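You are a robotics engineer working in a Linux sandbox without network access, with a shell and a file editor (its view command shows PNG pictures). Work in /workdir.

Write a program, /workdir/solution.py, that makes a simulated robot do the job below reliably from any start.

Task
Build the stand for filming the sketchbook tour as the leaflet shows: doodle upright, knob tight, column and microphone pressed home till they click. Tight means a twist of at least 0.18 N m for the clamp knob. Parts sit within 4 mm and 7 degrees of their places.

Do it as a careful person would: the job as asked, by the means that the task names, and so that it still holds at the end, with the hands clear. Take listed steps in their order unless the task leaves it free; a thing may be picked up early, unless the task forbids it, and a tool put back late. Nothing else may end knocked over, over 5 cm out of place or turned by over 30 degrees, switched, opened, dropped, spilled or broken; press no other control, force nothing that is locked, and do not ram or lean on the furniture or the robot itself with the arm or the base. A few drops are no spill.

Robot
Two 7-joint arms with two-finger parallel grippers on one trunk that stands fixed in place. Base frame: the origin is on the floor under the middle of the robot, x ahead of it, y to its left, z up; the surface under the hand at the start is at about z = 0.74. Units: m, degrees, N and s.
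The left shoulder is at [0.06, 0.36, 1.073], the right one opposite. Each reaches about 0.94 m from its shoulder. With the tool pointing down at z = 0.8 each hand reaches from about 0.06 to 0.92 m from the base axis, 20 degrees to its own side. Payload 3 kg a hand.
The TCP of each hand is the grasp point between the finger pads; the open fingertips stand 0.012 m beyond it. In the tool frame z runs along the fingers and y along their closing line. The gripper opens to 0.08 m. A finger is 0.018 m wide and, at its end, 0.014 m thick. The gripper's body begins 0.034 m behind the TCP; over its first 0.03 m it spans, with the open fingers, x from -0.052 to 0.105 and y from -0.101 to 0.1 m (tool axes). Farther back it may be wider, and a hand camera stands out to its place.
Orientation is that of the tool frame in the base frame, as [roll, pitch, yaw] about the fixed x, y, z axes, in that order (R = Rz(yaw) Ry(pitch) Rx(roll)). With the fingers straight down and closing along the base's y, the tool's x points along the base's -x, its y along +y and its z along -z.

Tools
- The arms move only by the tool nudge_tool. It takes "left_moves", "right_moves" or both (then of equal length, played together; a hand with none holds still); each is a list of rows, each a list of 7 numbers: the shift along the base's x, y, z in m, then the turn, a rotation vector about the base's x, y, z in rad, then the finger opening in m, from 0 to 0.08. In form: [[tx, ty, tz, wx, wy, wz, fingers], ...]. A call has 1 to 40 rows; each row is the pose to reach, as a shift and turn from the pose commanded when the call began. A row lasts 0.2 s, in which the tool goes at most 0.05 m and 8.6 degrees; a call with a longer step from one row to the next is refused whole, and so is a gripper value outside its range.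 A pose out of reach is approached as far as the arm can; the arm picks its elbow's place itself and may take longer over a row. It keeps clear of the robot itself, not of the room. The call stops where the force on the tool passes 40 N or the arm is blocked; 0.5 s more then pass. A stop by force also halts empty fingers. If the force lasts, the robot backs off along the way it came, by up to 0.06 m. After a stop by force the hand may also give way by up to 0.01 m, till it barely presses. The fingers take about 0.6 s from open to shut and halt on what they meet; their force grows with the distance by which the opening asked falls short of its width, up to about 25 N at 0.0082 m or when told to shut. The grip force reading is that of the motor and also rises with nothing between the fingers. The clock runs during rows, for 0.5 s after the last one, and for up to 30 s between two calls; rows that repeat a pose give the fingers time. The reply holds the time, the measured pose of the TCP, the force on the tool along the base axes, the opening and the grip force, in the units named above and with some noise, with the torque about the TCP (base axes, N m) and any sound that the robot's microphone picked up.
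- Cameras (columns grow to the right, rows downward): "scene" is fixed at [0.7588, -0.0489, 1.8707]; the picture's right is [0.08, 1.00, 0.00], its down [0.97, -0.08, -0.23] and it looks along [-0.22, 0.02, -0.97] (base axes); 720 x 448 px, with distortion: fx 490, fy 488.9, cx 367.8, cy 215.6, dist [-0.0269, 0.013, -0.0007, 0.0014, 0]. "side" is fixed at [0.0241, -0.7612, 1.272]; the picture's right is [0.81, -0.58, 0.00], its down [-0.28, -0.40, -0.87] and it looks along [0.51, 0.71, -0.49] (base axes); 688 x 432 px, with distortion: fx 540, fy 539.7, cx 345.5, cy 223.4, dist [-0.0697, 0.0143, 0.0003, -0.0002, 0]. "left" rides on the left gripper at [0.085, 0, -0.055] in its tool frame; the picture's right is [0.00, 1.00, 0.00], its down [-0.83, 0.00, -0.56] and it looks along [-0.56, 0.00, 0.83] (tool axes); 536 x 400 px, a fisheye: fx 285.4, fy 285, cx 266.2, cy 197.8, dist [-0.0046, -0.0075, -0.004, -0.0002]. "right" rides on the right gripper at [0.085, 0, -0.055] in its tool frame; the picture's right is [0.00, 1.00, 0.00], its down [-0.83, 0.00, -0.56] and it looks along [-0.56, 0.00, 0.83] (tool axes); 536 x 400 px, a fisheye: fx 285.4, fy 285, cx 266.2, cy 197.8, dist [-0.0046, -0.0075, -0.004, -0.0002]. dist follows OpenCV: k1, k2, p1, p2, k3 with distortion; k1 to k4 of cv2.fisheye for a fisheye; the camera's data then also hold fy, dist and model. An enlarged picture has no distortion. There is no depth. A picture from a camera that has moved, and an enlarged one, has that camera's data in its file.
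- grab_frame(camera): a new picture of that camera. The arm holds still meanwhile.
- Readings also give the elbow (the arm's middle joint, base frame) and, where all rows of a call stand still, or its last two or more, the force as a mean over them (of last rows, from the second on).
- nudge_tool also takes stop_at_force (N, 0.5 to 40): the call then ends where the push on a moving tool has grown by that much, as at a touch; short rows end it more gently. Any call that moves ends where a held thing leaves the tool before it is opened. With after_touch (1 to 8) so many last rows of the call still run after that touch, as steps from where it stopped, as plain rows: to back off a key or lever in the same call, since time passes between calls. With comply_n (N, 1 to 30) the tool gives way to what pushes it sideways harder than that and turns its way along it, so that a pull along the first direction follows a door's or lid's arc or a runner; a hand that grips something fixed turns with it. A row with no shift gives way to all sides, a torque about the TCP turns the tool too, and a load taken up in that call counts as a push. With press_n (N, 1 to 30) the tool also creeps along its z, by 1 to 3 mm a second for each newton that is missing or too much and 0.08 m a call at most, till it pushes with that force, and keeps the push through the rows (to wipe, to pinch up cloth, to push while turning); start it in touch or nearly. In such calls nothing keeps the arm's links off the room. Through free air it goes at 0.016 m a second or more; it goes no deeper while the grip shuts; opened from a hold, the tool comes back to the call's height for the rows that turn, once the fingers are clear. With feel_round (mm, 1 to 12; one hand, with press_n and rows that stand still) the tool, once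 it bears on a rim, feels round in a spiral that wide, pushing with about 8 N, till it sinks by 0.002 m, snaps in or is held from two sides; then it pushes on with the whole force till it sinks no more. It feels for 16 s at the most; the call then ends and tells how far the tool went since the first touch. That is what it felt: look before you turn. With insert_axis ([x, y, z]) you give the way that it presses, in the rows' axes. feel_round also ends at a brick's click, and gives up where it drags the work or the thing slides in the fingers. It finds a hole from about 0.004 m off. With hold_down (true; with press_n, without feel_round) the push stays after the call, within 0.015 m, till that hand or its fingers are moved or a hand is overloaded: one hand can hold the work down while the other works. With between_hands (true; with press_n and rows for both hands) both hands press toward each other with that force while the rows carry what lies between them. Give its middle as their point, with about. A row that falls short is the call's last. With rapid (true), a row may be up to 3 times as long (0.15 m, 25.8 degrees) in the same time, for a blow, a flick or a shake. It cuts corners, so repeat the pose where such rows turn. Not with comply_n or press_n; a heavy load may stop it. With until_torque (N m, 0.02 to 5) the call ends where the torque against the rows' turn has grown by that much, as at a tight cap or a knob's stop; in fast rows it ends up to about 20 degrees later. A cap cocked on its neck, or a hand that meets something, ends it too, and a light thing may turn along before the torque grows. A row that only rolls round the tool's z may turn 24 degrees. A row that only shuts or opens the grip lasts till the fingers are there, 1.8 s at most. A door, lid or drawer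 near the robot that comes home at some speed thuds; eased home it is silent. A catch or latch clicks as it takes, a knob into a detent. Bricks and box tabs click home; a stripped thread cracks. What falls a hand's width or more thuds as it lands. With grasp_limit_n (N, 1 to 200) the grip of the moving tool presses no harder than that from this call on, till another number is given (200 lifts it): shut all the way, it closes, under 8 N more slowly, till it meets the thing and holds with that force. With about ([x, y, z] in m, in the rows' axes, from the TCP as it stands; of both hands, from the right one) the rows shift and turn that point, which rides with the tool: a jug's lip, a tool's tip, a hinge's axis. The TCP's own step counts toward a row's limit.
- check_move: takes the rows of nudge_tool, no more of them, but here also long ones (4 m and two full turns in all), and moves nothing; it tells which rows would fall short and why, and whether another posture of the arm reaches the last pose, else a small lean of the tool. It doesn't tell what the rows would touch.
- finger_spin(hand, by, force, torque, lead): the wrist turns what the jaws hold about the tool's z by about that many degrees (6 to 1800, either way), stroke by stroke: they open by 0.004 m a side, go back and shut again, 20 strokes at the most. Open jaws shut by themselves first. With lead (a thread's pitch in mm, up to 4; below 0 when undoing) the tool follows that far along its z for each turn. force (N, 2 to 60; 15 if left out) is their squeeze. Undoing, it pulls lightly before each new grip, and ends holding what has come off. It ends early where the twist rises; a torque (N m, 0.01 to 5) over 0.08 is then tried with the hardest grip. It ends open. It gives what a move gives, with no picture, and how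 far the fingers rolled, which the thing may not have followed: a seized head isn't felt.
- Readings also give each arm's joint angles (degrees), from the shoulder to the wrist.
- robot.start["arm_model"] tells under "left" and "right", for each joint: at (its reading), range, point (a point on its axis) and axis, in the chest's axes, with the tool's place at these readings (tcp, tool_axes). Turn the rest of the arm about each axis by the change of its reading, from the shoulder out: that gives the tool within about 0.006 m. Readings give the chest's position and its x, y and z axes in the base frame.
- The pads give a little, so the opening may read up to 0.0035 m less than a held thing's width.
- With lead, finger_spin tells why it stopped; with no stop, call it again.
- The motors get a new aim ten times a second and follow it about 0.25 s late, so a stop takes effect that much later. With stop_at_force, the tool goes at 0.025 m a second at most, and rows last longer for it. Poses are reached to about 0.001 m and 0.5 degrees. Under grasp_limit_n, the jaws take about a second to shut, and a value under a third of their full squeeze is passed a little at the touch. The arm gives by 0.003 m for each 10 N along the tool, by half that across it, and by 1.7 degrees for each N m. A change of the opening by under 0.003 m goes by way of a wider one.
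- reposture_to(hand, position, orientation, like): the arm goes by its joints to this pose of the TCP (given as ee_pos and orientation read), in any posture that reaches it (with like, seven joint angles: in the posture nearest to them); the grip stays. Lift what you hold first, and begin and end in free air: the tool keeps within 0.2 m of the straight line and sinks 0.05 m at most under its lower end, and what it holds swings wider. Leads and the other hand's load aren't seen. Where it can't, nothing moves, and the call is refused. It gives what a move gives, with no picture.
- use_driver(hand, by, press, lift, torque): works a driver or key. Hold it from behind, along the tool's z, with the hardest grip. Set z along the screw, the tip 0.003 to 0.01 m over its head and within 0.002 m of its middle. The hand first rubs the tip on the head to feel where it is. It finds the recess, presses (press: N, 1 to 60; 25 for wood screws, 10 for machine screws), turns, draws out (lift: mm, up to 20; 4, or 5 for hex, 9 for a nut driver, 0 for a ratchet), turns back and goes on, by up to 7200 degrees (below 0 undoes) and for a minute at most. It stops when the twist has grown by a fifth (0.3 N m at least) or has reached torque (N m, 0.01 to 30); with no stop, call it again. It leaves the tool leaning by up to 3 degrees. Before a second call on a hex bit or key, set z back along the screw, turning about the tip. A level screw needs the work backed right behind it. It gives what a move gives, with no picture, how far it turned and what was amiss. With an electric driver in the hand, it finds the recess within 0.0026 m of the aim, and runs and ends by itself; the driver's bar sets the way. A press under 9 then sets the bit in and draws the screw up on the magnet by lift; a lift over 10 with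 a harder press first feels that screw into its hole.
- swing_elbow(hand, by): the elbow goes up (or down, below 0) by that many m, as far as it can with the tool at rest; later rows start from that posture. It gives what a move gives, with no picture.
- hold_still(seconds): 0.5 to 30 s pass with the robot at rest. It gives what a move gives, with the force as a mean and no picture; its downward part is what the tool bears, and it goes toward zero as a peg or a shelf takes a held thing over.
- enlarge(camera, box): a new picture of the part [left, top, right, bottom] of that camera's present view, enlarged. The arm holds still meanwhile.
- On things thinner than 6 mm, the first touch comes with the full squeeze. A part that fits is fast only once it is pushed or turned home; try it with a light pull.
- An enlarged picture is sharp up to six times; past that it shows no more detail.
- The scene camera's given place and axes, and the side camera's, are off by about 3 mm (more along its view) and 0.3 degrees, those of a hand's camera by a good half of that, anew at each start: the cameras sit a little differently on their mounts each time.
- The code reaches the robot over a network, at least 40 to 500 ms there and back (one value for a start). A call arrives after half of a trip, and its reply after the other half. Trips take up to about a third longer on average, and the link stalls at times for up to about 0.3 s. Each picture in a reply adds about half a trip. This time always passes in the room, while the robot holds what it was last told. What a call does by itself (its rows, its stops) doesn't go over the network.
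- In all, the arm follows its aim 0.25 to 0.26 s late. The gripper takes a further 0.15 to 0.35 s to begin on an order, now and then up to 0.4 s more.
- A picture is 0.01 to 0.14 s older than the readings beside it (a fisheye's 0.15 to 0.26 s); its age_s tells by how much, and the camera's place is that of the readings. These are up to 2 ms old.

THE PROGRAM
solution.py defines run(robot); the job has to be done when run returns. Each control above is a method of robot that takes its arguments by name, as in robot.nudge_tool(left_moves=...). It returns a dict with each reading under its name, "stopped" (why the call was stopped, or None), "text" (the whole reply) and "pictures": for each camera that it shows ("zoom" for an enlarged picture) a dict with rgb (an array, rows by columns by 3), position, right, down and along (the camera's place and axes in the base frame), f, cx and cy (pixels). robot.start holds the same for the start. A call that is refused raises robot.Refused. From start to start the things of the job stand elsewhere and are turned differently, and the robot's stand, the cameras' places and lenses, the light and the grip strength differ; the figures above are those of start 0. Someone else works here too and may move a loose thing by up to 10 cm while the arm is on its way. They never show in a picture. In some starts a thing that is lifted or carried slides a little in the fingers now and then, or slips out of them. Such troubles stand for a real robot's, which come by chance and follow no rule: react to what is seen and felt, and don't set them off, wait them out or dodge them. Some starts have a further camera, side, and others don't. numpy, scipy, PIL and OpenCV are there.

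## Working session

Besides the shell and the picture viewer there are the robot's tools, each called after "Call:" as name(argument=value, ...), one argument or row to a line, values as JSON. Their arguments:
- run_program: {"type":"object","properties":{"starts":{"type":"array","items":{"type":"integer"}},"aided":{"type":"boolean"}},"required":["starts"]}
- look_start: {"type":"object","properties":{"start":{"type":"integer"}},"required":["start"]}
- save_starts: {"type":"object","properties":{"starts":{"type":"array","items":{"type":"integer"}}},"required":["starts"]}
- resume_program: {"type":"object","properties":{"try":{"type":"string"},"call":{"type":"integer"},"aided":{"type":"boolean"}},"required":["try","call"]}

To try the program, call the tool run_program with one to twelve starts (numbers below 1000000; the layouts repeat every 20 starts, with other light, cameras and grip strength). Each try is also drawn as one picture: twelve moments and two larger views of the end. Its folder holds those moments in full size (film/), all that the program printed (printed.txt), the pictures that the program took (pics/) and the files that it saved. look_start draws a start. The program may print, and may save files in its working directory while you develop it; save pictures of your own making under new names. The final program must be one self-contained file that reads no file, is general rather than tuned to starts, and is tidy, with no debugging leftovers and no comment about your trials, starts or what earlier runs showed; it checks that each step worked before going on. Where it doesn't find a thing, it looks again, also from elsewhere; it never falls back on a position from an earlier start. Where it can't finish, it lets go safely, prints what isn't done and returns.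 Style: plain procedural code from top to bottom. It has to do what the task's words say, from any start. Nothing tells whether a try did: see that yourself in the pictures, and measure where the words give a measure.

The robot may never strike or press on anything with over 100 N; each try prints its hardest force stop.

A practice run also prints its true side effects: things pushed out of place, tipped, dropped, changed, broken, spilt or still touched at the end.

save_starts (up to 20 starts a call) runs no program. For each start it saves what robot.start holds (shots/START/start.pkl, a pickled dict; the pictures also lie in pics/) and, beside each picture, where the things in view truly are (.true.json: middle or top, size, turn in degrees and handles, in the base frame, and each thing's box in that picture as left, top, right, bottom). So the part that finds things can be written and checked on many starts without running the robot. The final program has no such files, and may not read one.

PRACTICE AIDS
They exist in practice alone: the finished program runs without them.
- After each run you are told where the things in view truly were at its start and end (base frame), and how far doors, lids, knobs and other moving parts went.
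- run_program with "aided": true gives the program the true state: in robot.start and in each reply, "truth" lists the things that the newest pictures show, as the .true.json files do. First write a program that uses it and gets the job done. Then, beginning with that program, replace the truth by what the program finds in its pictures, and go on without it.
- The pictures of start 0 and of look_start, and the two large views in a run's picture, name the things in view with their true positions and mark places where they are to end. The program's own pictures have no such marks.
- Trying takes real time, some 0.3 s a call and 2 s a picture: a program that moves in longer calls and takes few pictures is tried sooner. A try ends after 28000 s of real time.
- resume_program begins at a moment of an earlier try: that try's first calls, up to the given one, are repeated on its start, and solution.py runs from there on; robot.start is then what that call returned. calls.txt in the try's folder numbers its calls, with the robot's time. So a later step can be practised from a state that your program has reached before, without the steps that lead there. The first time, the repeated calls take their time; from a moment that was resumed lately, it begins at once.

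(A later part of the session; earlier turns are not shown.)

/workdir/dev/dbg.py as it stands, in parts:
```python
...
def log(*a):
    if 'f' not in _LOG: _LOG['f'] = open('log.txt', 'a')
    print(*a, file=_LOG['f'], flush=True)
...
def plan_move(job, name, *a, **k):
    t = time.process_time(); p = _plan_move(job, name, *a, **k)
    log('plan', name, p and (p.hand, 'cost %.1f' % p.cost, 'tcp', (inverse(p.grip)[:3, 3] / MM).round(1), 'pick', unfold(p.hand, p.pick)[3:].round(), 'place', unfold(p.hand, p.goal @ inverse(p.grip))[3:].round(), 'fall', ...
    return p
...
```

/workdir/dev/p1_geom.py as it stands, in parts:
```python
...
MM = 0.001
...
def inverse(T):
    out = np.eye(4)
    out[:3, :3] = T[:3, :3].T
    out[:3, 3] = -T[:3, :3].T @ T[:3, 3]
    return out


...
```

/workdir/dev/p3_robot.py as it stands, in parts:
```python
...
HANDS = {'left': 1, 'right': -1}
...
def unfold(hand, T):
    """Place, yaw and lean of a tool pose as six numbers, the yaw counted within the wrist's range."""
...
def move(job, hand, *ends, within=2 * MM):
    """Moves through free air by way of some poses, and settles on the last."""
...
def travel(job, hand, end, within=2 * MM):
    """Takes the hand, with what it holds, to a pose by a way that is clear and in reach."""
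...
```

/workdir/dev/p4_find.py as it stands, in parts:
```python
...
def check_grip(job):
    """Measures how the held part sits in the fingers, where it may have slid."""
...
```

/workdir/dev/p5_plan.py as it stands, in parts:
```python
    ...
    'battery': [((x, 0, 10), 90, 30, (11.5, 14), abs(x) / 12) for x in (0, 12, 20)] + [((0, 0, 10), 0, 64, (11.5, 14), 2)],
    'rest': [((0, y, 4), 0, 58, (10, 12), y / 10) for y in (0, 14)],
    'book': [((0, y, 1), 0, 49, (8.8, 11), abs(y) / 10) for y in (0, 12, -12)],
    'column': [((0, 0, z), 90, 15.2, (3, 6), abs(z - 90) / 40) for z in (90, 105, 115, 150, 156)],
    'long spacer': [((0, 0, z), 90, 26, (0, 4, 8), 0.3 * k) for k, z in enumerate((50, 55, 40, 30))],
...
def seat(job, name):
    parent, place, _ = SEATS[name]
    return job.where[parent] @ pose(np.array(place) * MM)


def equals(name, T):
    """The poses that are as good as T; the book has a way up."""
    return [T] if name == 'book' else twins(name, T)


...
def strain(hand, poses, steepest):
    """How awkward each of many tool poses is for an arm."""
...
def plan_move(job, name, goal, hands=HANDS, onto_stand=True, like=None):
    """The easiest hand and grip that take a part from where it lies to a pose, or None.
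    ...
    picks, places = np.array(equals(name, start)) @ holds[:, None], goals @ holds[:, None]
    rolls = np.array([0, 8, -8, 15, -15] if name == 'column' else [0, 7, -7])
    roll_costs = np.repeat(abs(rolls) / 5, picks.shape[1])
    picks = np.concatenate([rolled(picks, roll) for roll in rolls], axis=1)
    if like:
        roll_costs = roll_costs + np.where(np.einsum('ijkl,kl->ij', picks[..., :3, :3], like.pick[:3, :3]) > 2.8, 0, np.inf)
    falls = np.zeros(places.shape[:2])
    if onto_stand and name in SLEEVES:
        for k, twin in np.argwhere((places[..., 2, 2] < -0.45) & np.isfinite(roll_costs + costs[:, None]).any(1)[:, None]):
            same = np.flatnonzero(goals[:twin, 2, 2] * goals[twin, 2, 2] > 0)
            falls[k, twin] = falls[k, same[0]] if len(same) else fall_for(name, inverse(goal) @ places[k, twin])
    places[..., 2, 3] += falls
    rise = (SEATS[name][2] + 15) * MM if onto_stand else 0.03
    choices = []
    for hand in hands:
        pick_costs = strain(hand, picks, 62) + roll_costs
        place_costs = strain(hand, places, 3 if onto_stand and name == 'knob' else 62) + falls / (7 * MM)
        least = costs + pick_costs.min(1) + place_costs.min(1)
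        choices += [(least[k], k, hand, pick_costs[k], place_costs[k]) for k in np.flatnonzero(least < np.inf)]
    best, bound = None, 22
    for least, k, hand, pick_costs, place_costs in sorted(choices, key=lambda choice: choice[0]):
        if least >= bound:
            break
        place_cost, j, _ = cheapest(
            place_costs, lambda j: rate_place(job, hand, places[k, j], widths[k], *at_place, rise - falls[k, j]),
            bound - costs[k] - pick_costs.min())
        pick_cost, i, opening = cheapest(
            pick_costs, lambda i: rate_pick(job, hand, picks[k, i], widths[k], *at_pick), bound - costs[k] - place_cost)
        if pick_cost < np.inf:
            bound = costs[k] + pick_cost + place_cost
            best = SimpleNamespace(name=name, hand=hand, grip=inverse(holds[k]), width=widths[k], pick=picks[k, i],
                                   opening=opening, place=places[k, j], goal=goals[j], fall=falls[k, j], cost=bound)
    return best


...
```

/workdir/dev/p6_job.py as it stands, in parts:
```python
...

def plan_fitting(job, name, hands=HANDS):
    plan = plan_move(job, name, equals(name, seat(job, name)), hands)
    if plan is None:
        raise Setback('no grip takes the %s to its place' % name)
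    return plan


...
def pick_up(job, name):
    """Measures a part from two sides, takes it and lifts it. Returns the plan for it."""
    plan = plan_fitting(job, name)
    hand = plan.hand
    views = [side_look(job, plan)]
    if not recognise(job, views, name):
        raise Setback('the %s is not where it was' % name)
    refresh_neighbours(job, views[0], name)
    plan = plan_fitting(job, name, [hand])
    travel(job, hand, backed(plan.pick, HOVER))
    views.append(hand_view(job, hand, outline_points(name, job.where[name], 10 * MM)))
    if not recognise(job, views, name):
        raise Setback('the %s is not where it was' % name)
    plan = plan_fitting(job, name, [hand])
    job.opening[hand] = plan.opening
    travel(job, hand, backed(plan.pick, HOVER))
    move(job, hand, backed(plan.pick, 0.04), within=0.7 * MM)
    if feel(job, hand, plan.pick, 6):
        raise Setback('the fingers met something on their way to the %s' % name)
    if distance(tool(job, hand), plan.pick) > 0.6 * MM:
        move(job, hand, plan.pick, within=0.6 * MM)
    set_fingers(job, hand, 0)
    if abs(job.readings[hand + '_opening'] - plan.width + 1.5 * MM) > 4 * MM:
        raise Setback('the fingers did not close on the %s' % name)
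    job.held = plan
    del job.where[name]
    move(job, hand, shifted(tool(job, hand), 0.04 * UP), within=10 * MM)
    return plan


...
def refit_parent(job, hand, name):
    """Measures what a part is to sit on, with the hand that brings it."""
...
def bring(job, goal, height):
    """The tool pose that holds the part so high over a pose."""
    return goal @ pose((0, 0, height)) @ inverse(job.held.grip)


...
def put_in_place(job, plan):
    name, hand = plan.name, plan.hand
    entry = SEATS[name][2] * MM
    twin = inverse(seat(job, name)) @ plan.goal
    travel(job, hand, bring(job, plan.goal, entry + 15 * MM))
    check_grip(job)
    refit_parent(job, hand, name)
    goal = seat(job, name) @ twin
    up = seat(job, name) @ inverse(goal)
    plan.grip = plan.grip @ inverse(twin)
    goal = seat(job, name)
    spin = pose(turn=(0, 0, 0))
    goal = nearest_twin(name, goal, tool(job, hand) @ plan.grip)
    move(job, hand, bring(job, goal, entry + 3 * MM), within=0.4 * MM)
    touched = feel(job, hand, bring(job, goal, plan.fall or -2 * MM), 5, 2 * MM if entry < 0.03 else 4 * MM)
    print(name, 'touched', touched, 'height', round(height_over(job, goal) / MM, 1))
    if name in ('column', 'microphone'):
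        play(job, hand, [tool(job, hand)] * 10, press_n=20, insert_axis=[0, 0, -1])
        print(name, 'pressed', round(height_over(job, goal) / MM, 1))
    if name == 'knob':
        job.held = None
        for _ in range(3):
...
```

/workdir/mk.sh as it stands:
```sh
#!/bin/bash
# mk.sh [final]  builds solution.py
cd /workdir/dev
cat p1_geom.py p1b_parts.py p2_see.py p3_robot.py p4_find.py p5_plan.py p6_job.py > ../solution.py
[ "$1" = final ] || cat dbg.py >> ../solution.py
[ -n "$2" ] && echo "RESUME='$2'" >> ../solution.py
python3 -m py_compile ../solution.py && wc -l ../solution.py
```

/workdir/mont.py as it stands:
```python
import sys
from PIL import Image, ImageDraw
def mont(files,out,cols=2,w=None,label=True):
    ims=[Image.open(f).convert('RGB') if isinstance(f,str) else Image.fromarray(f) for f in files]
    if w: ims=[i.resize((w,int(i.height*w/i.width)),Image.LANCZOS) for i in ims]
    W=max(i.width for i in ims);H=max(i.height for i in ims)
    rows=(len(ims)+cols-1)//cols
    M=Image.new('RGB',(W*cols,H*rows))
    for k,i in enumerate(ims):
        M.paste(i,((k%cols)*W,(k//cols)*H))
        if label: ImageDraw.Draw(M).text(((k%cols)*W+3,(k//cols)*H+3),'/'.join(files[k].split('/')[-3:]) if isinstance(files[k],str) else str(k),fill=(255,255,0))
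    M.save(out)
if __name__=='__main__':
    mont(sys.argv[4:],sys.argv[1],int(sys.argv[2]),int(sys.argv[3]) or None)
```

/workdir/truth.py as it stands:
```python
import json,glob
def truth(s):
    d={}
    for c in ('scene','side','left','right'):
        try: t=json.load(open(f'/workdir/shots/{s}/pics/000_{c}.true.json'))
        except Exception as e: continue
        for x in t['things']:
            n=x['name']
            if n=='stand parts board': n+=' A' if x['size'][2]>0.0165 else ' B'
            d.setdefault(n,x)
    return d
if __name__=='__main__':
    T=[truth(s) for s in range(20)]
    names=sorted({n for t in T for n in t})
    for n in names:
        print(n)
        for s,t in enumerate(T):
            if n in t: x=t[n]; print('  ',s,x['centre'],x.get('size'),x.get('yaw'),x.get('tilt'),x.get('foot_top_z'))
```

```bash
cd /workdir; python3 - <<'E'
from truth import truth
from mont import mont
for s,n in ((0,'square column'),(8,'clamp knob'),(10,'microphone'),(13,'book rest'),(19,'clamp knob'),(17,'camera arm'),(16,'square column'),(3,'long spacer')):
    t=truth(s);print(s,n,t.get(n,{}).get('centre'),t.get(n,{}).get('tilt'),t.get('filming stand leaflet',{}).get('centre'),t['filming stand base']['centre'])
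mont([f'/workdir/shots/{s}/pics/000_scene.png' for s in (8,10,13,19,17,3)],'/tmp/a.png',2)
E
```

```text
0 square column [0.682, 0.335, 0.763] 90 [0.842, 0.136, 0.873] [0.61, 0.05, 0.762]
8 clamp knob [0.741, -0.22, 0.749] 0 [0.732, 0.04, 0.873] [0.51, 0.05, 0.762]
10 microphone [0.64, -0.093, 0.761] 0 None [0.51, -0.1, 0.762]
13 book rest [0.718, -0.287, 0.75] 0 None [0.61, 0.1, 0.762]
19 clamp knob [0.288, -0.485, 0.749] 0 [0.755, -0.112, 0.873] [0.51, -0.1, 0.762]
17 camera arm [0.655, -0.149, 0.757] 0 [0.833, 0.021, 0.873] [0.61, 0.1, 0.762]
16 square column [0.72, 0.232, 0.763] 90 [0.933, 0.028, 0.873] [0.66, -0.05, 0.762]
3 long spacer [0.813, 0.063, 0.77] 0 None [0.66, 0.05, 0.762]
```

View /tmp/a.png

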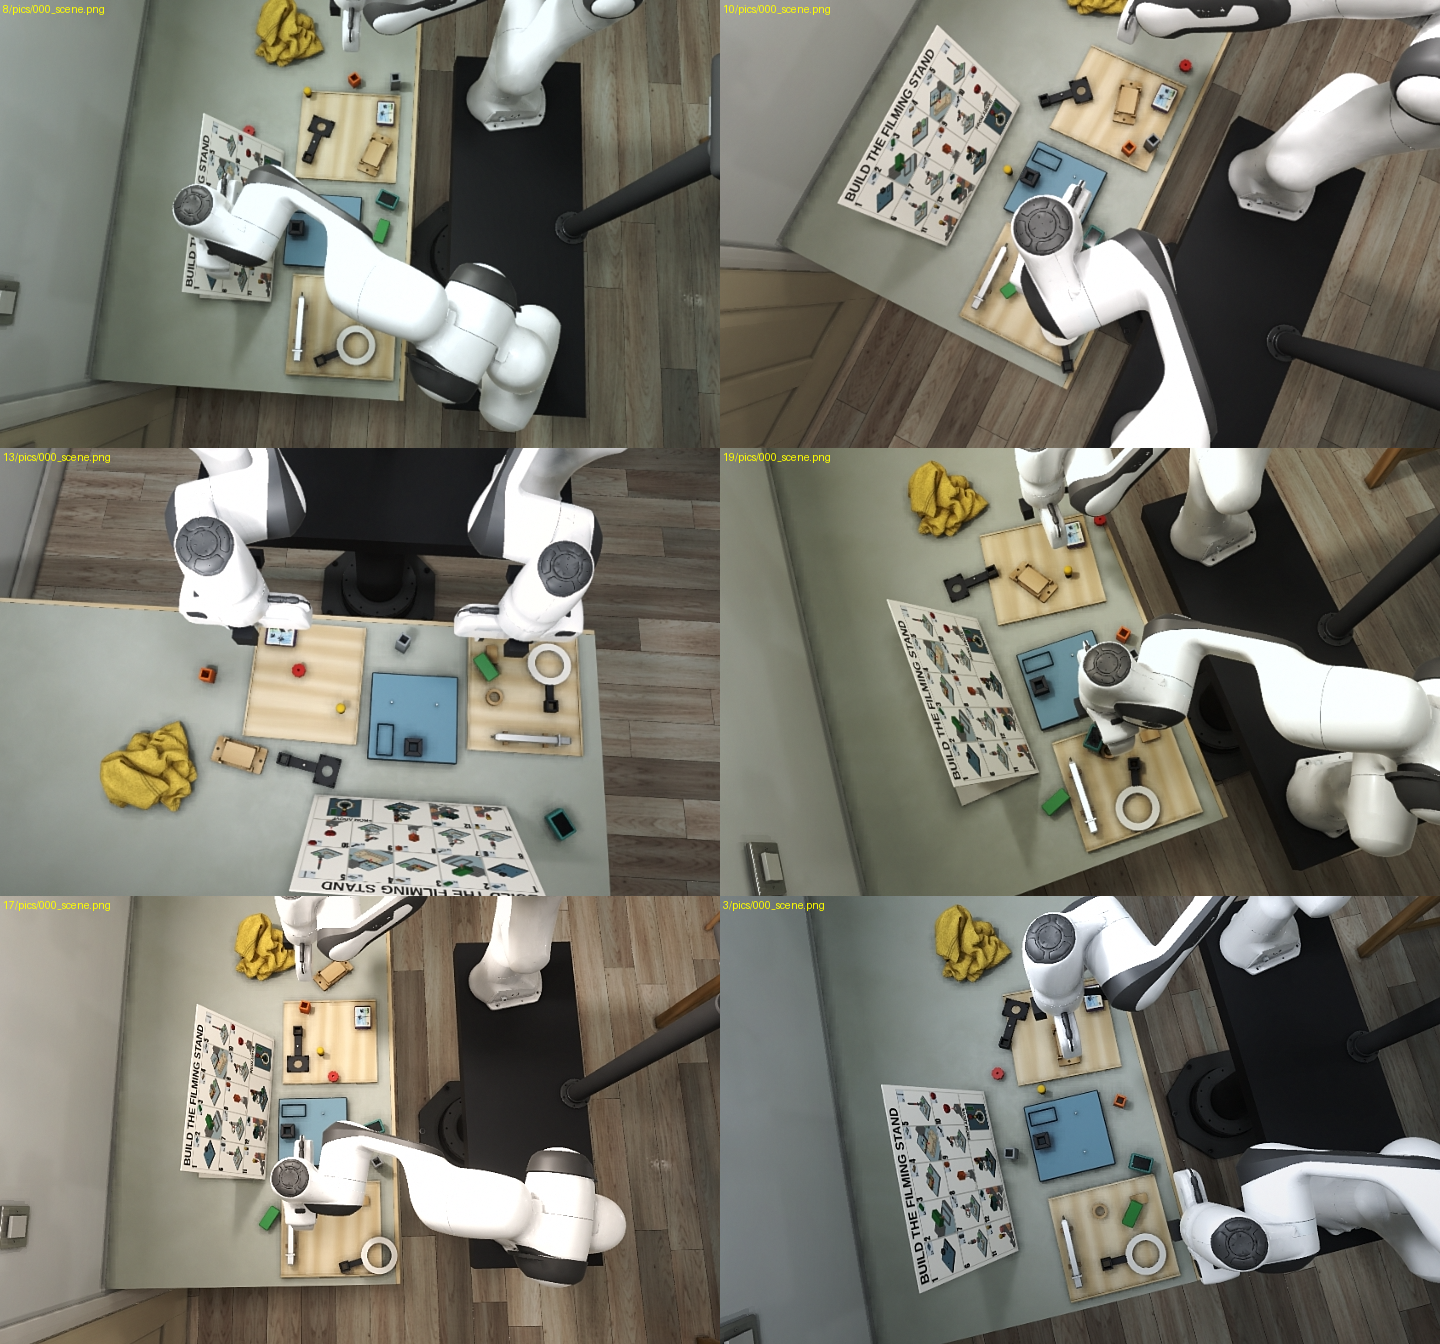

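```bash
cd /workdir; python3 - <<'E'
p='dev/p5_plan.py';s=open(p).read()
s=s.replace("""    'rest': [((0, y, 4), 0, 58, (10, 12), y / 10) for y in (0, 14)],""","""    'rest': [((0, y, 4), 0, 58, (10, 12, 15), y / 10) for y in (0, 14)] + [((0, 35.7, 14), 0, 58.4, (4, 9), 2.5)],""")
s=s.replace("90, 15.2, (3, 6), abs(z - 90) / 40) for z in (90, 105, 115, 150, 156)]","90, 15.2, (3, 6, 8), abs(z - 90) / 25) for z in (90, 105, 75, 115, 60, 150, 156)]")
s=s.replace("strain(hand, picks, 62)","strain(hand, picks, 92)").replace("'knob' else 62)","'knob' else 92)")
s=s.replace("""grip=inverse(holds[k]), width=widths[k], pick=picks[k, i],
                                   opening=opening, place=places[k, j], goal=goals[j], fall=falls[k, j], cost=bound)""","""grip=inverse(goals[j] @ holds[k]) @ goal, width=widths[k],
                                   pick=picks[k, i], opening=opening, place=places[k, j], fall=falls[k, j], cost=bound)""")
s=s.replace("places[..., 2, 2] < -0.45","places[..., 2, 2] < 0.05")
open(p,'w').write(s)
p='dev/p6_job.py';s=open(p).read()
s=s.replace("""def plan_fitting(job, name, hands=HANDS):
    plan = plan_move(job, name, equals(name, seat(job, name)), hands)
""","""def plan_fitting(job, name, like=None):
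    goal = seat(job, name)
    plan = like and plan_move(job, name, goal, [like.hand], like=like)
    plan = plan or plan_move(job, name, goal, [like.hand] if like else HANDS)
""").replace("plan_fitting(job, name, [hand])","plan_fitting(job, name, plan)")
a=s.index("    twin = inverse(seat");b=s.index("    move(job, hand, bring(job, goal, entry + 3 * MM)")
s=s[:a]+"""    travel(job, hand, bring(job, seat(job, name), entry + 15 * MM))
    check_grip(job)
    refit_parent(job, hand, name)
    goal = seat(job, name)
"""+s[b:]
open(p,'w').write(s)
p='dev/dbg.py';s=open(p).read()
s=s.replace("unfold(p.hand, p.goal @ inverse(p.grip))","unfold(p.hand, p.place)")
open(p,'w').write(s)
E
./mk.sh; OMP_NUM_THREADS=1 python3 dev/t_plan.py 0 13 16 17
```

```text
1490 ../solution.py
0 book:r 3.3 z10,x-0 ln8 y87>90 f0 1s | colum:l 18.5 z157,x0 ln17 y-88>-90 f0 36s | long :r 7.5 z61,x-6 ln45 y139>180 f0 0s | ring :l 2.9 z14,x-70 ln0 y-57>-45 f0 0s | arm:r 3.2 z14,x-62 ln0 y86>0 f0 0s
13 rest:r 3.4 z18,x0 ln0 y78>90 f0 1s | colum:l 5.6 z92,x0 ln30 y-90>-90 f0 0s | long :l 7.4 z61,x-6 ln45 y-120>-180 f0 0s | ring :l 2.8 z14,x-70 ln0 y-45>-45 f0 0s
16 rest:r 7.3 z16,x0 ln15 y30>90 f0 1s | colum:l 9.9 z107,x0 ln15 y-90>-90 f0 7s | long :r 8.3 z61,x-6 ln45 y161>180 f0 0s | ring :l 3.3 z14,x-70 ln0 y-45>-45 f0 0s
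17 colum:l 6.3 z107,x0 ln30 y-90>-90 f0 1s | long :l 7.4 z61,x-6 ln45 y-150>-180 f0 0s | ring :l 2.9 z14,x-100 ln0 y16>0 f0 0s | arm:l 9.6 z16,x-26 ln7 y-90>0 f0 4s | camer:l 2.8 z30,x-2 ln17 y-71>0 f0 1s
```

Call:
run_program(
  starts=[1,4],
  aided=true,
)

```text
start 1: the program ran to its end; ended at 339 s after 225 calls; force stops 0; side effects: rig light is still touched; picture: runs/006_start1/film.png
truly, at the start (base frame, m): long spacer middle [0.675, -0.445, 0.77], turned -154.0 degrees; ring light middle [0.473, 0.23, 0.757], turned -94.0 degrees; short spacer middle [0.667, -0.53, 0.758], turned 96.0 degrees; camera arm middle [0.676, -0.294, 0.751], turned 5.0 degrees; small camera middle [0.372, -0.179, 0.758], turned 120.0 degrees; battery pack middle [0.368, -0.063, 0.75], turned 46.0 degrees; book rest middle [0.478, -0.365, 0.756], turned -90.0 degrees; open doodle book middle [0.383, -0.475, 0.758], turned -90.0 degrees; square column middle [0.616, 0.17, 0.763], turned -110.0 degrees; clamp knob middle [0.527, -0.5, 0.755], turned 132.0 degrees; microphone middle [0.439, -0.227, 0.761], turned 22.0 degrees; stand parts board middle [0.483, -0.405, 0.747], turned -90.0 degrees; filming stand base middle [0.56, -0.1, 0.762], turned -90.0 degrees; stand parts board middle [0.505, 0.17, 0.749], turned -94.0 degrees; yellow t-shirt middle [0.711, -0.678, 0.777], its own corners (two of the hem, then the upper outer ends) [[0.63, -0.634, 0.742], [0.798, -0.609, 0.752], [0.776, -0.664, 0.741], [0.676, -0.679, 0.741]], the middle of its top edge [0.798, -0.739, 0.746], 19% lying open; filming stand leaflet middle [0.843, -0.074, 0.873], turned -89.0 degrees
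truly, at the end (base frame, m): long spacer middle [0.63, -0.099, 0.818], turned -180.0 degrees; ring light middle [0.564, -0.1, 0.963], turned -91.0 degrees; short spacer middle [0.667, -0.53, 0.758], turned 96.0 degrees; camera arm middle [0.676, -0.294, 0.751], turned 5.0 degrees; small camera middle [0.372, -0.179, 0.758], turned 120.0 degrees; battery pack middle [0.617, -0.162, 0.769], turned -89.0 degrees; book rest middle [0.53, -0.1, 0.766], turned -90.0 degrees; open doodle book middle [0.53, -0.1, 0.776], turned 90.0 degrees; square column middle [0.63, -0.1, 0.847], turned -91.0 degrees; clamp knob middle [0.527, -0.5, 0.755], turned 132.0 degrees; microphone middle [0.439, -0.227, 0.761], turned 22.0 degrees; filming stand base middle [0.56, -0.1, 0.762], turned -90.0 degrees; filming stand leaflet middle [0.843, -0.074, 0.873], turned -89.0 degrees; stand parts board middle [0.505, 0.17, 0.749], turned -94.0 degrees; stand parts board middle [0.483, -0.405, 0.747], turned -90.0 degrees
battery touched True height 8.2
battery seated 0.92 [ 1.5 -0.1  6.1] [ 0.  -3.3  1.5]
rest touched True height 1.5
rest seated 0.57 [0.5 0.2 2.4] [ 0.2 -0.3 -0.1]
book touched True height 9.7
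book seated 0.45 [ 0.1 -0.7  1.5] [-0.8  0.4  0.5]
column touched True height 21.4
column pressed -0.2
column seated 0.71 [ 0.3  0.8 -0.9] [ 0.5 -0.5  0.5]
long spacer touched True height 132.1
long spacer seated 0.77 [-0.3 -0.2  0.1] [-0.2 -0.2  0.4]
Traceback (most recent call last):
  File "solution.py", line 1487, in run
    try: _run(robot)
         ~~~~^^^^^^^
  File "solution.py", line 1418, in run
    put_in_place(job, pick_up(job, name))
    ~~~~~~~~~~~~^^^^^^^^^^^^^^^^^^^^^^^^^
  File "solution.py", line 1385, in put_in_place
    check_grip(job)
    ~~~~~~~~~~^^^^^
  File "solution.py", line 1103, in check_grip
    raise Setback('the %s is not to be made out in the fingers' % held.name)
<run_path>.Setback: the ring light is not to be made out in the fingers

start 4: the program ran to its end; ended at 148 s after 87 calls; force stops 0; side effects: rig rest is still touched; picture: runs/006_start4/film.png
truly, at the start (base frame, m): long spacer middle [0.416, -0.263, 0.776], turned 30.0 degrees; ring light middle [0.48, 0.315, 0.757], turned -93.0 degrees; short spacer middle [0.558, -0.381, 0.763], turned -167.0 degrees; camera arm middle [0.527, -0.266, 0.757], turned 14.0 degrees; small camera middle [0.725, 0.281, 0.758], turned 68.0 degrees; battery pack middle [0.371, 0.015, 0.75], turned -124.0 degrees; book rest middle [0.439, -0.475, 0.75], turned -21.0 degrees; open doodle book middle [0.41, -0.345, 0.758], turned -90.0 degrees; square column middle [0.624, 0.257, 0.763], turned -109.0 degrees; clamp knob middle [0.338, -0.152, 0.749], turned 79.0 degrees; microphone middle [0.632, -0.247, 0.767], turned 28.0 degrees; filming stand base middle [0.56, 0.0, 0.762], turned -90.0 degrees; stand parts board middle [0.514, 0.256, 0.749], turned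 -93.0 degrees; stand parts board middle [0.51, -0.275, 0.747], turned -90.0 degrees; filming stand leaflet middle [0.824, -0.05, 0.873], turned -88.0 degrees; yellow t-shirt middle [0.711, -0.578, 0.777], its own corners (two of the hem, then the upper outer ends) [[0.63, -0.534, 0.742], [0.798, -0.509, 0.752], [0.776, -0.564, 0.741], [0.676, -0.579, 0.741]], the middle of its top edge [0.798, -0.639, 0.746], 19% lying open
truly, at the end (base frame, m): long spacer middle [0.416, -0.263, 0.776], turned 30.0 degrees; ring light middle [0.48, 0.315, 0.757], turned -93.0 degrees; short spacer middle [0.558, -0.381, 0.763], turned -167.0 degrees; camera arm middle [0.527, -0.266, 0.757], turned 14.0 degrees; small camera middle [0.725, 0.281, 0.758], turned 68.0 degrees; battery pack middle [0.615, -0.062, 0.766], turned 90.0 degrees; book rest middle [0.451, -0.547, 0.75], turned -21.0 degrees; open doodle book middle [0.41, -0.345, 0.758], turned -90.0 degrees; square column middle [0.624, 0.257, 0.763], turned -109.0 degrees; clamp knob middle [0.338, -0.152, 0.749], turned 79.0 degrees; microphone middle [0.632, -0.247, 0.767], turned 28.0 degrees; stand parts board middle [0.51, -0.275, 0.747], turned -90.0 degrees; yellow t-shirt middle [0.711, -0.578, 0.777], its own corners (two of the hem, then the upper outer ends) [[0.63, -0.534, 0.742], [0.798, -0.509, 0.752], [0.776, -0.564, 0.741], [0.676, -0.579, 0.741]], the middle of its top edge [0.798, -0.639, 0.746], 19% lying open
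battery touched True height 5.9
battery seated 0.91 [ 0.4 -0.3  1.6] [-0.1  2.1 -0. ]
Traceback (most recent call last):
  File "solution.py", line 1487, in run
    try: _run(robot)
         ~~~~^^^^^^^
  File "solution.py", line 1418, in run
    put_in_place(job, pick_up(job, name))
                      ~~~~~~~^^^^^^^^^^^
  File "solution.py", line 1474, in pick_up
    return _pick_up(job, name, *a, **k)
  File "solution.py", line 1338, in pick_up
    raise Setback('the fingers met something on their way to the %s' % name)
<run_path>.Setback: the fingers met something on their way to the rest
```

```bash
cd /workdir/runs; cut -c1-200 006_start1/log.txt | sed -e 's/ q \[.*\] *\({\|$\)/ \1/' | grep -v refresh | sed -n '14,62p'
```

```text
survey {'base': [0.561, -0.1, 0.741], 'leaflet': [0.843, -0.074, 0.749], 'left board': [0.506, 0.171, 0.738], 'right board': [0.481, -0.403, 0.743], 'battery': [0.366, -0.062, 0.744], 'rest': [0.479, 
===== battery at call 41
plan battery ('right', 'cost 0.5', 'tcp', array([ 0. ,  0. , 21.5]), 'pick', array([136.,  -2.,   2.]), 'place', array([-0.,  0.,  0.]), 'fall', np.float64(0.0)) 0.0s
  check: right hand would fall short: row 10, 11 (row 10: joint 7 at its end (1 is at the shoulder); short by 0.005 m and 116.0 degrees; another posture of the arm reaches the last pose)
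  check: right hand would fall short: row 10, 11, 12 (row 10: joint 7 at its end (1 is at the shoulder); short by 0.004 m and 116.0 degrees; another posture of the arm reaches the last pose)
  check: right hand would fall short: row 11, 12, 13, 14 (row 11: joint 7 at its end (1 is at the shoulder); short by 0.005 m and 117.0 degrees; another posture of the arm reaches the last pose)
  #45 t91.8 repos r 0 {'position': [0.4260187989992741, -0.0006117306150457136, 0.8716015413754069], 'orientation': [177.4949180786314, 0.24424660887573793, -43.716561833635446], 'like': [44.404640301
  #46 t93.0 nudge r 3  [426.3  -1.  871.1 136.6  -1.3   1.8] F [-0.5, 0.2, 0.2] o 0.0799 
fit recognise battery v [47] x4 score 0.86 moved [ 2.85 -1.46 -2.63] [ 0.54 -1.96  0.17] err [ 1.6 -0.3  1.1] 0.1s
plan battery ('right', 'cost 0.5', 'tcp', array([ 0. ,  0. , 21.5]), 'pick', array([136.,  -1.,  -0.]), 'place', array([-0.,  0.,  0.]), 'fall', np.float64(0.0)) 0.0s
  #49 t94.9 nudge r 5  [369.  -60.9 837.  136.2  -1.3  -0.2] F [0.2, 0.1, -0.3] o 0.0799 
fit recognise battery v [47, 50] x4 score 0.89 moved [-0.55 -0.05 -0.69] [ 1.74 -0.41 -0.48] err [ 1.1 -0.4  0.4] 0.4s
plan battery ('right', 'cost 0.5', 'tcp', array([ 0. , -0. , 21.5]), 'pick', array([136.,   1.,  -0.]), 'place', array([-0.,  0.,  0.]), 'fall', np.float64(0.0)) 0.1s
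  #52 t96.6 nudge r 3  [369.1 -65.3 837.1 136.2   0.3  -0.6] F [-0.1, 0.7, 0.3] o 0.0441 
  #53 t97.8 nudge r 3  [367.  -64.8 800.2 135.7   0.9  -0.2] F [-0.9, -0.5, -0.2] o 0.0441 
  #54 t98.9 nudge r 3  [369.4 -62.7 802.9 136.2   0.6  -0.6] F [-0.8, -0.1, 0.9] o 0.0441 
  #55 t100.1 nudge r 3  [368.8 -63.8 801.8 135.7   0.6  -0.6] F [0.1, 0.6, -0.1] o 0.0441 
  #56 t102.6 nudge r 10 {'stop_at_force': 6} [369.3 -64.3 762.6 136.2   0.6  -0.6] F [-0.7, 0.6, 0.2] o 0.0441 
  #57 t103.8 nudge r 3  [368.9 -62.9 762.3 135.7   0.9  -0.1] F [-0.8, -0.1, 0.6] o 0.0441 
  #58 t104.9 nudge r 3  [369.1 -63.3 762.3 136.2   0.6  -0.6] F [0.3, 0.4, -0.1] o 0.0441 
  #59 t106.5 nudge r 3  [369.1 -63.3 762.2 136.2   0.6  -0.6] F [0.0, 0.2, -0.1] o 0.0293 
  #60 t107.8 nudge r 4  [367.7 -64.4 802.5 136.2   0.6  -0.6] F [0.1, -0.6, -0.9] o 0.0293 
  #62 t113.7 nudge r 26  [ 617.5 -162.8  799.1    0.2    0.2    0.1] F [0.3, 0.0, -0.8] o 0.0293 
fit check_grip battery v [63] x1 score 0.69 moved [-0.99  0.27  0.33] [-0.   -0.6   0.16] err [0.5 0.5 0.3] 0.1s
fit check_grip battery v [63] x13 score 0.73 moved [ 0.07  0.12 -0.09] [-0.02  0.12  0.15] err [0.4 0.6 0.4] 0.7s
fit refit_parent base v [64] x1 score 0.59 moved [0.17 0.8  0.1 ] [-0.04 -0.04 -0.07] err [1.  1.  0.5] 0.1s
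  #65 t116.0 nudge r 3  [ 614.1 -161.8  788.6   -0.3    0.     0.8] F [0.1, 0.5, -1.1] o 0.0293 
  #66 t117.1 nudge r 3  [ 614.9 -160.3  786.4    0.2   -0.     0.8] F [-0.1, 1.1, -1.1] o 0.0293 
  #67 t118.3 nudge r 3  [ 615.7 -161.2  787.1    0.2   -0.     0.8] F [0.4, -0.5, -0.1] o 0.0293 
  #68 t119.4 nudge r 3  [ 615.7 -161.1  787.9    0.2    0.5    0.6] F [0.8, -0.3, -0.6] o 0.0293 
  #69 t120.8 nudge r 7 {'stop_at_force': 5} [ 616.  -160.8  784.7    0.2    0.4    0.5] F [-0.3, 0.1, 0.6] o 0.0293 {'stopped': "stopped in row 4 (right hand): the forc
  #70 t122.3 nudge r 3  [ 616.  -160.7  784.8    0.2   -0.     0.7] F [-0.2, 0.3, -0.8] o 0.0371 
  #71 t123.5 nudge r 3  [ 614.7 -160.8  824.9    0.1    0.2    0.5] F [0.3, -0.2, -0.6] o 0.0371 
fit put_in_place battery v [72] x1 score 0.92 moved [ 0.91 -0.11  6.1 ] [ 0.04 -3.25  1.46] err [-0.   0.8  1.8] 0.1s
===== rest at call 72
plan rest ('right', 'cost 3.5', 'tcp', array([ -0. , -35.7,  23. ]), 'pick', array([90., -1., -1.]), 'place', array([90.,  0.,  0.]), 'fall', np.float64(0.0)) 2.5s
  #74 t129.7 nudge r 15  [ 557.5 -402.3  878.6   89.4   -1.4   -1.2] F [0.1, 0.9, -0.6] o 0.0799 
fit recognise rest v [75] x4 score 0.48 moved [-0.25  1.29  5.  ] [1.44 0.73 0.09] err [ 0.9 -0.9  1.7] 0.3s
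fit recognise rest v [75] x9 score 0.47 moved [ 0.05 -0.08  0.17] [-0.08 -0.01  0.02] err [ 1.  -1.   1.8] 0.7s
plan rest ('right', 'cost 1.8', 'tcp', array([-0.,  0., 19.]), 'pick', array([90., -0., -0.]), 'place', array([90.,  0.,  0.]), 'fall', np.float64(0.0)) 0.4s
  #77 t132.9 nudge r 5  [ 477.7 -363.2  839.1   89.7    0.1    0.2] F [0.2, 0.3, -0.7] o 0.0799 
  #78 t134.1 nudge r 3  [ 480.1 -366.   842.7   89.7   -0.2   -0.2] F [0.4, 0.0, 0.7] o 0.0799 
fit recognise rest v [75, 79] x4 score 0.52 moved [-0.45  0.35 -0.81] [ 0.38  0.05 -0.01] err [ 0.5 -0.7  1. ] 1.0s
fit recognise rest v [75, 79] x9 score 0.52 moved [-0.  0. -0.] [-0. -0. -0.] err [ 0.5 -0.7  1. ] 1.5s
plan rest ('right', 'cost 1.8', 'tcp', array([-0.,  0., 19.]), 'pick', array([90.,  0., -0.]), 'place', array([90.,  0.,  0.]), 'fall', np.float64(0.0)) 0.4s
  #81 t138.3 nudge r 3  [ 479.3 -365.8  841.6   89.7    0.1    0.2] F [-1.2, 1.0, 0.7] o 0.0717 
  #82 t139.5 nudge r 3  [ 476.9 -366.8  804.8   89.8    0.5   -0. ] F [0.4, -0.4, 0.1] o 0.0717 
  #83 t140.6 nudge r 3  [ 479.3 -366.4  806.3   89.7    0.5   -0. ] F [0.0, -0.9, 0.2] o 0.0717 
  #84 t141.8 nudge r 3  [ 479.2 -366.4  806.2   89.7    0.5   -0. ] F [-0.1, -0.1, 0.7] o 0.0717 
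```

View /workdir/runs/006_start1/film.png

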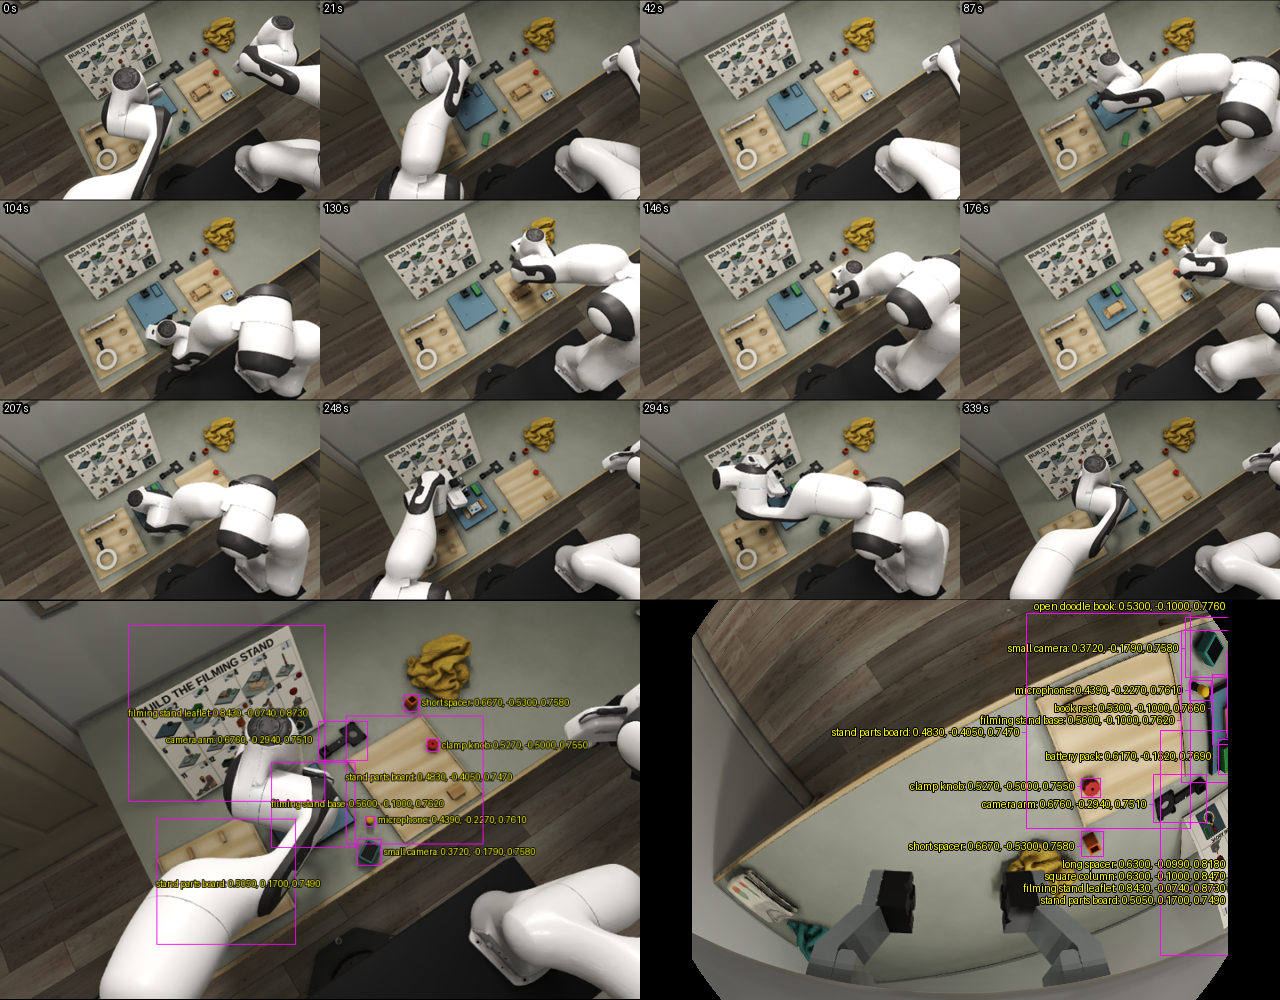

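```bash
cd /workdir; cat > lg.sh <<'E'
#!/bin/bash
# lg.sh RUN [grep-pattern]: compact log
sed -e 's/ q \[[^]]*\]//; s/array(//g; s/np.float64//g; s/ \+/ /g; s/stop_at_force/saf/' /workdir/runs/$1/log.txt | grep -E "${2:-.}" | cut -c1-${3:-190}
E
chmod +x lg.sh; ./lg.sh 006_start1 'fit (rec|che|ref[i]|put)|plan|saf|press|=====' 260 | sed -n '18,62p'; python3 mont.py /tmp/a.png 5 320 $(ls runs/006_start1/v/*.jpg | tail -n +4)
```

```text
fit recognise rest v [75, 79] x4 score 0.52 moved [-0.45 0.35 -0.81] [ 0.38 0.05 -0.01] err [ 0.5 -0.7 1. ] 1.0s
fit recognise rest v [75, 79] x9 score 0.52 moved [-0. 0. -0.] [-0. -0. -0.] err [ 0.5 -0.7 1. ] 1.5s
plan rest ('right', 'cost 1.8', 'tcp', [-0., 0., 19.]), 'pick', [90., 0., -0.]), 'place', [90., 0., 0.]), 'fall', (0.0)) 0.4s
 #86 t145.7 nudge r 11 {'saf': 6} [ 478.6 -365.9 767.1 89.8 0.5 0.1] F [-0.6, 0.2, 0.6] o 0.0717 
fit check_grip rest v [95] x1 score 0.49 moved [ 0.09 -0.06 -0.81] [ 0. -0.19 0.12] err [-0.3 -1.4 1.3] 0.2s
fit check_grip rest v [95] x13 score 0.49 moved [-0.06 -0.01 0.11] [-0. -0.05 0.01] err [-0.2 -1.3 1.2] 2.6s
fit refit_parent base v [96] x1 score 0.51 moved [-0.22 -1.32 0.12] [0. 0. 0.09] err [ 0.8 -0.3 0.7] 0.2s
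 #101 t167.1 nudge r 7 {'saf': 5} [ 530.7 -100.3 775. 89.9 0. 0.3] F [-0.7, -0.1, -0.7] o 0.057 {'stopped': "stopped in row 7 (right hand): the force on the tool changed by as much as was asked; the commanded pose now lies on the row's line, as far along as th
fit put_in_place rest v [104] x1 score 0.57 moved [0.45 0.12 2.44] [ 0.22 -0.28 -0.07] err [ 0.2 -1.2 1.6] 0.2s
===== book at call 104
plan book ('right', 'cost 1.5', 'tcp', [0. , 1.1, 9.7]), 'pick', [-91., 8., -1.]), 'place', [90., -7., 0.]), 'fall', (0.0)) 0.2s
fit recognise book v [110] x4 score 0.58 moved [-0.14 2.11 -0.09] [-0.32 0.79 0.15] err [-0. 1.4 0.7] 0.1s
fit recognise book v [110] x9 score 0.58 moved [0.1 0.1 0.36] [ 0.17 -0.7 0.06] err [0.1 1.5 1.1] 0.3s
plan book ('right', 'cost 1.5', 'tcp', [0. , 1.1, 9.7]), 'pick', [-90., 8., -1.]), 'place', [90., -7., 0.]), 'fall', (0.0)) 0.1s
fit recognise book v [110, 114] x4 score 0.62 moved [ 0.19 -0.28 0.21] [ 0.42 0.41 -0.07] err [0.3 1.2 1.3] 0.4s
fit recognise book v [110, 114] x9 score 0.62 moved [0. 0. 0.01] [-0. 0.01 0. ] err [0.3 1.2 1.3] 0.8s
plan book ('right', 'cost 1.5', 'tcp', [0. , 1.1, 9.7]), 'pick', [-90., 8., -0.]), 'place', [90., -7., 0.]), 'fall', (0.0)) 0.1s
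 #121 t188.8 nudge r 11 {'saf': 6} [ 383.8 -474.5 766.9 -90.7 8. -0.1] F [-1.0, -0.1, 0.1] o 0.0629 
fit check_grip book v [133] x1 score 0.47 moved [-0.23 -0.32 -0.98] [ 0.07 -0.75 -0.03] err [-0.1 0.1 0.4] 0.1s
fit check_grip book v [133] x13 score 0.42 moved [-0.38 0.05 -2.17] [-0.1 -6.93 -0.04] err [-0.1 0.8 2.5] 1.1s
fit refit_parent rest v [134] x1 score 0.48 moved [0.15 1.03 0.01] [-0. -0. 0.02] err [-0.1 -0.3 -0.8] 0.1s
 #139 t208.4 nudge r 7 {'saf': 5} [530.9 -98.7 784.6 89.9 -14.8 0.3] F [-0.3, 0.5, 2.2] o 0.0479 {'stopped': "stopped in row 4 (right hand): the force on the tool changed by as much as was asked; the commanded pose now lies on the row's line, as far along as t
fit put_in_place book v [142] x1 score 0.45 moved [ 0.09 -0.68 1.54] [-0.81 0.4 0.51] err [ 1. 0. -3.] 0.1s
===== column at call 142
plan column ('left', 'cost 5.6', 'tcp', [ 0. , 2.6, 91.5]), 'pick', [-94., 29., -2.]), 'place', [-90., -60., 0.]), 'fall', (0.0)) 0.3s
fit recognise column v [147] x4 score 0.67 moved [ 3.22 2.13 -8.31] [ 3.73 -0.76 1.4 ] err [ 2.6 2.3 -5.5] 0.3s
fit recognise column v [147] x9 score 0.68 moved [ 0.06 0.05 -0.15] [0.04 0. 0.02] err [ 2.7 2.4 -5.6] 0.6s
plan column ('left', 'cost 6.7', 'tcp', [ 0. , 5.2, 93. ]), 'pick', [-92., 33., -2.]), 'place', [-90., -60., 0.]), 'fall', (0.0)) 0.6s
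fit recognise column v [147, 150] x4 score 0.62 moved [-2.6 -2.01 6.04] [-2.89 -0.88 -1.34] err [0.1 0.4 0.4] 0.4s
fit recognise column v [147, 150] x9 score 0.62 moved [ 0.07 -0.14 -0.17] [0.2 0.03 0.09] err [0.2 0.2 0.3] 0.8s
plan column ('left', 'cost 5.7', 'tcp', [ 0. , 2.6, 91.5]), 'pick', [-93., 31., -4.]), 'place', [-90., -60., 0.]), 'fall', (0.0)) 0.1s
 #157 t235.4 nudge l 10 {'saf': 6} [615.2 166.8 764.1 -93.3 30.5 -4. ] F [0.5, -0.1, -0.2] o 0.0289 
fit check_grip column v [166] x1 score 0.61 moved [ 0.33 -0.39 -0.12] [ 0.1 -0.18 -0.35] err [0.1 0.5 0.4] 0.1s
fit check_grip column v [166] x13 score 0.63 moved [ 0.48 -0.32 -1.24] [-0.16 -0.67 0.13] err [-0.2 1.8 0.6] 0.9s
fit refit_parent base v [167] x1 score 0.50 moved [-1.48 3.01 -0.07] [ 0.06 -0.01 -0.25] err [-0.7 2.7 0.6] 0.1s
 #169 t252.4 nudge l 16 {'saf': 5} [631.6 -98. 871. -90.4 -58.8 1. ] F [-1.3, 0.9, -0.9] o 0.0158 {'stopped': "stopped in row 7 (left hand): the force on the tool changed by as much as was asked; the commanded pose now lies on the row's line, as far along as t
 #170 t255.0 nudge l 10 {'press_n': 20, 'insert_axis': [0, 0, -1]} [630.6 -97.6 849.4 -90.7 -59.2 0.7] F [-9.8, 5.5, 20.2] o 0.0158 {'heard': 'snap'}
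fit put_in_place column v [173] x1 score 0.71 moved [-0.48 -0.01 -0.86] [ 0.53 -0.48 0.47] err [-0.2 2.1 -0.2] 0.1s
===== long spacer at call 173
plan long spacer ('right', 'cost 7.4', 'tcp', [ 0. , 5.7, 60.7]), 'pick', [116., -41., -20.]), 'place', [ 90., -45., 0.]), 'fall', (0.0)) 0.2s
fit recognise long spacer v [178] x4 score 0.58 moved [ 0.95 1.71 -2.01] [ 0.4 0.22 -0.34] err [1.2 0. 0.9] 0.2s
fit recognise long spacer v [178] x9 score 0.59 moved [-0.09 0.02 0.23] [-0.01 -0.03 -0. ] err [1.1 0. 1.2] 0.3s
plan long spacer ('right', 'cost 7.4', 'tcp', [ 0. , 5.7, 60.7]), 'pick', [116., -40., -19.]), 'place', [ 90., -45., 0.]), 'fall', (0.0)) 0.1s
fit recognise long spacer v [178, 182] x4 score 0.52 moved [-0.28 0.05 0.62] [-0.08 -0.15 0.05] err [0.9 0.1 1.8] 0.5s
fit recognise long spacer v [178, 182] x9 score 0.52 moved [-0.04 0.02 0.16] [-0. -0.03 0.01] err [0.8 0.1 2. ] 0.9s
```

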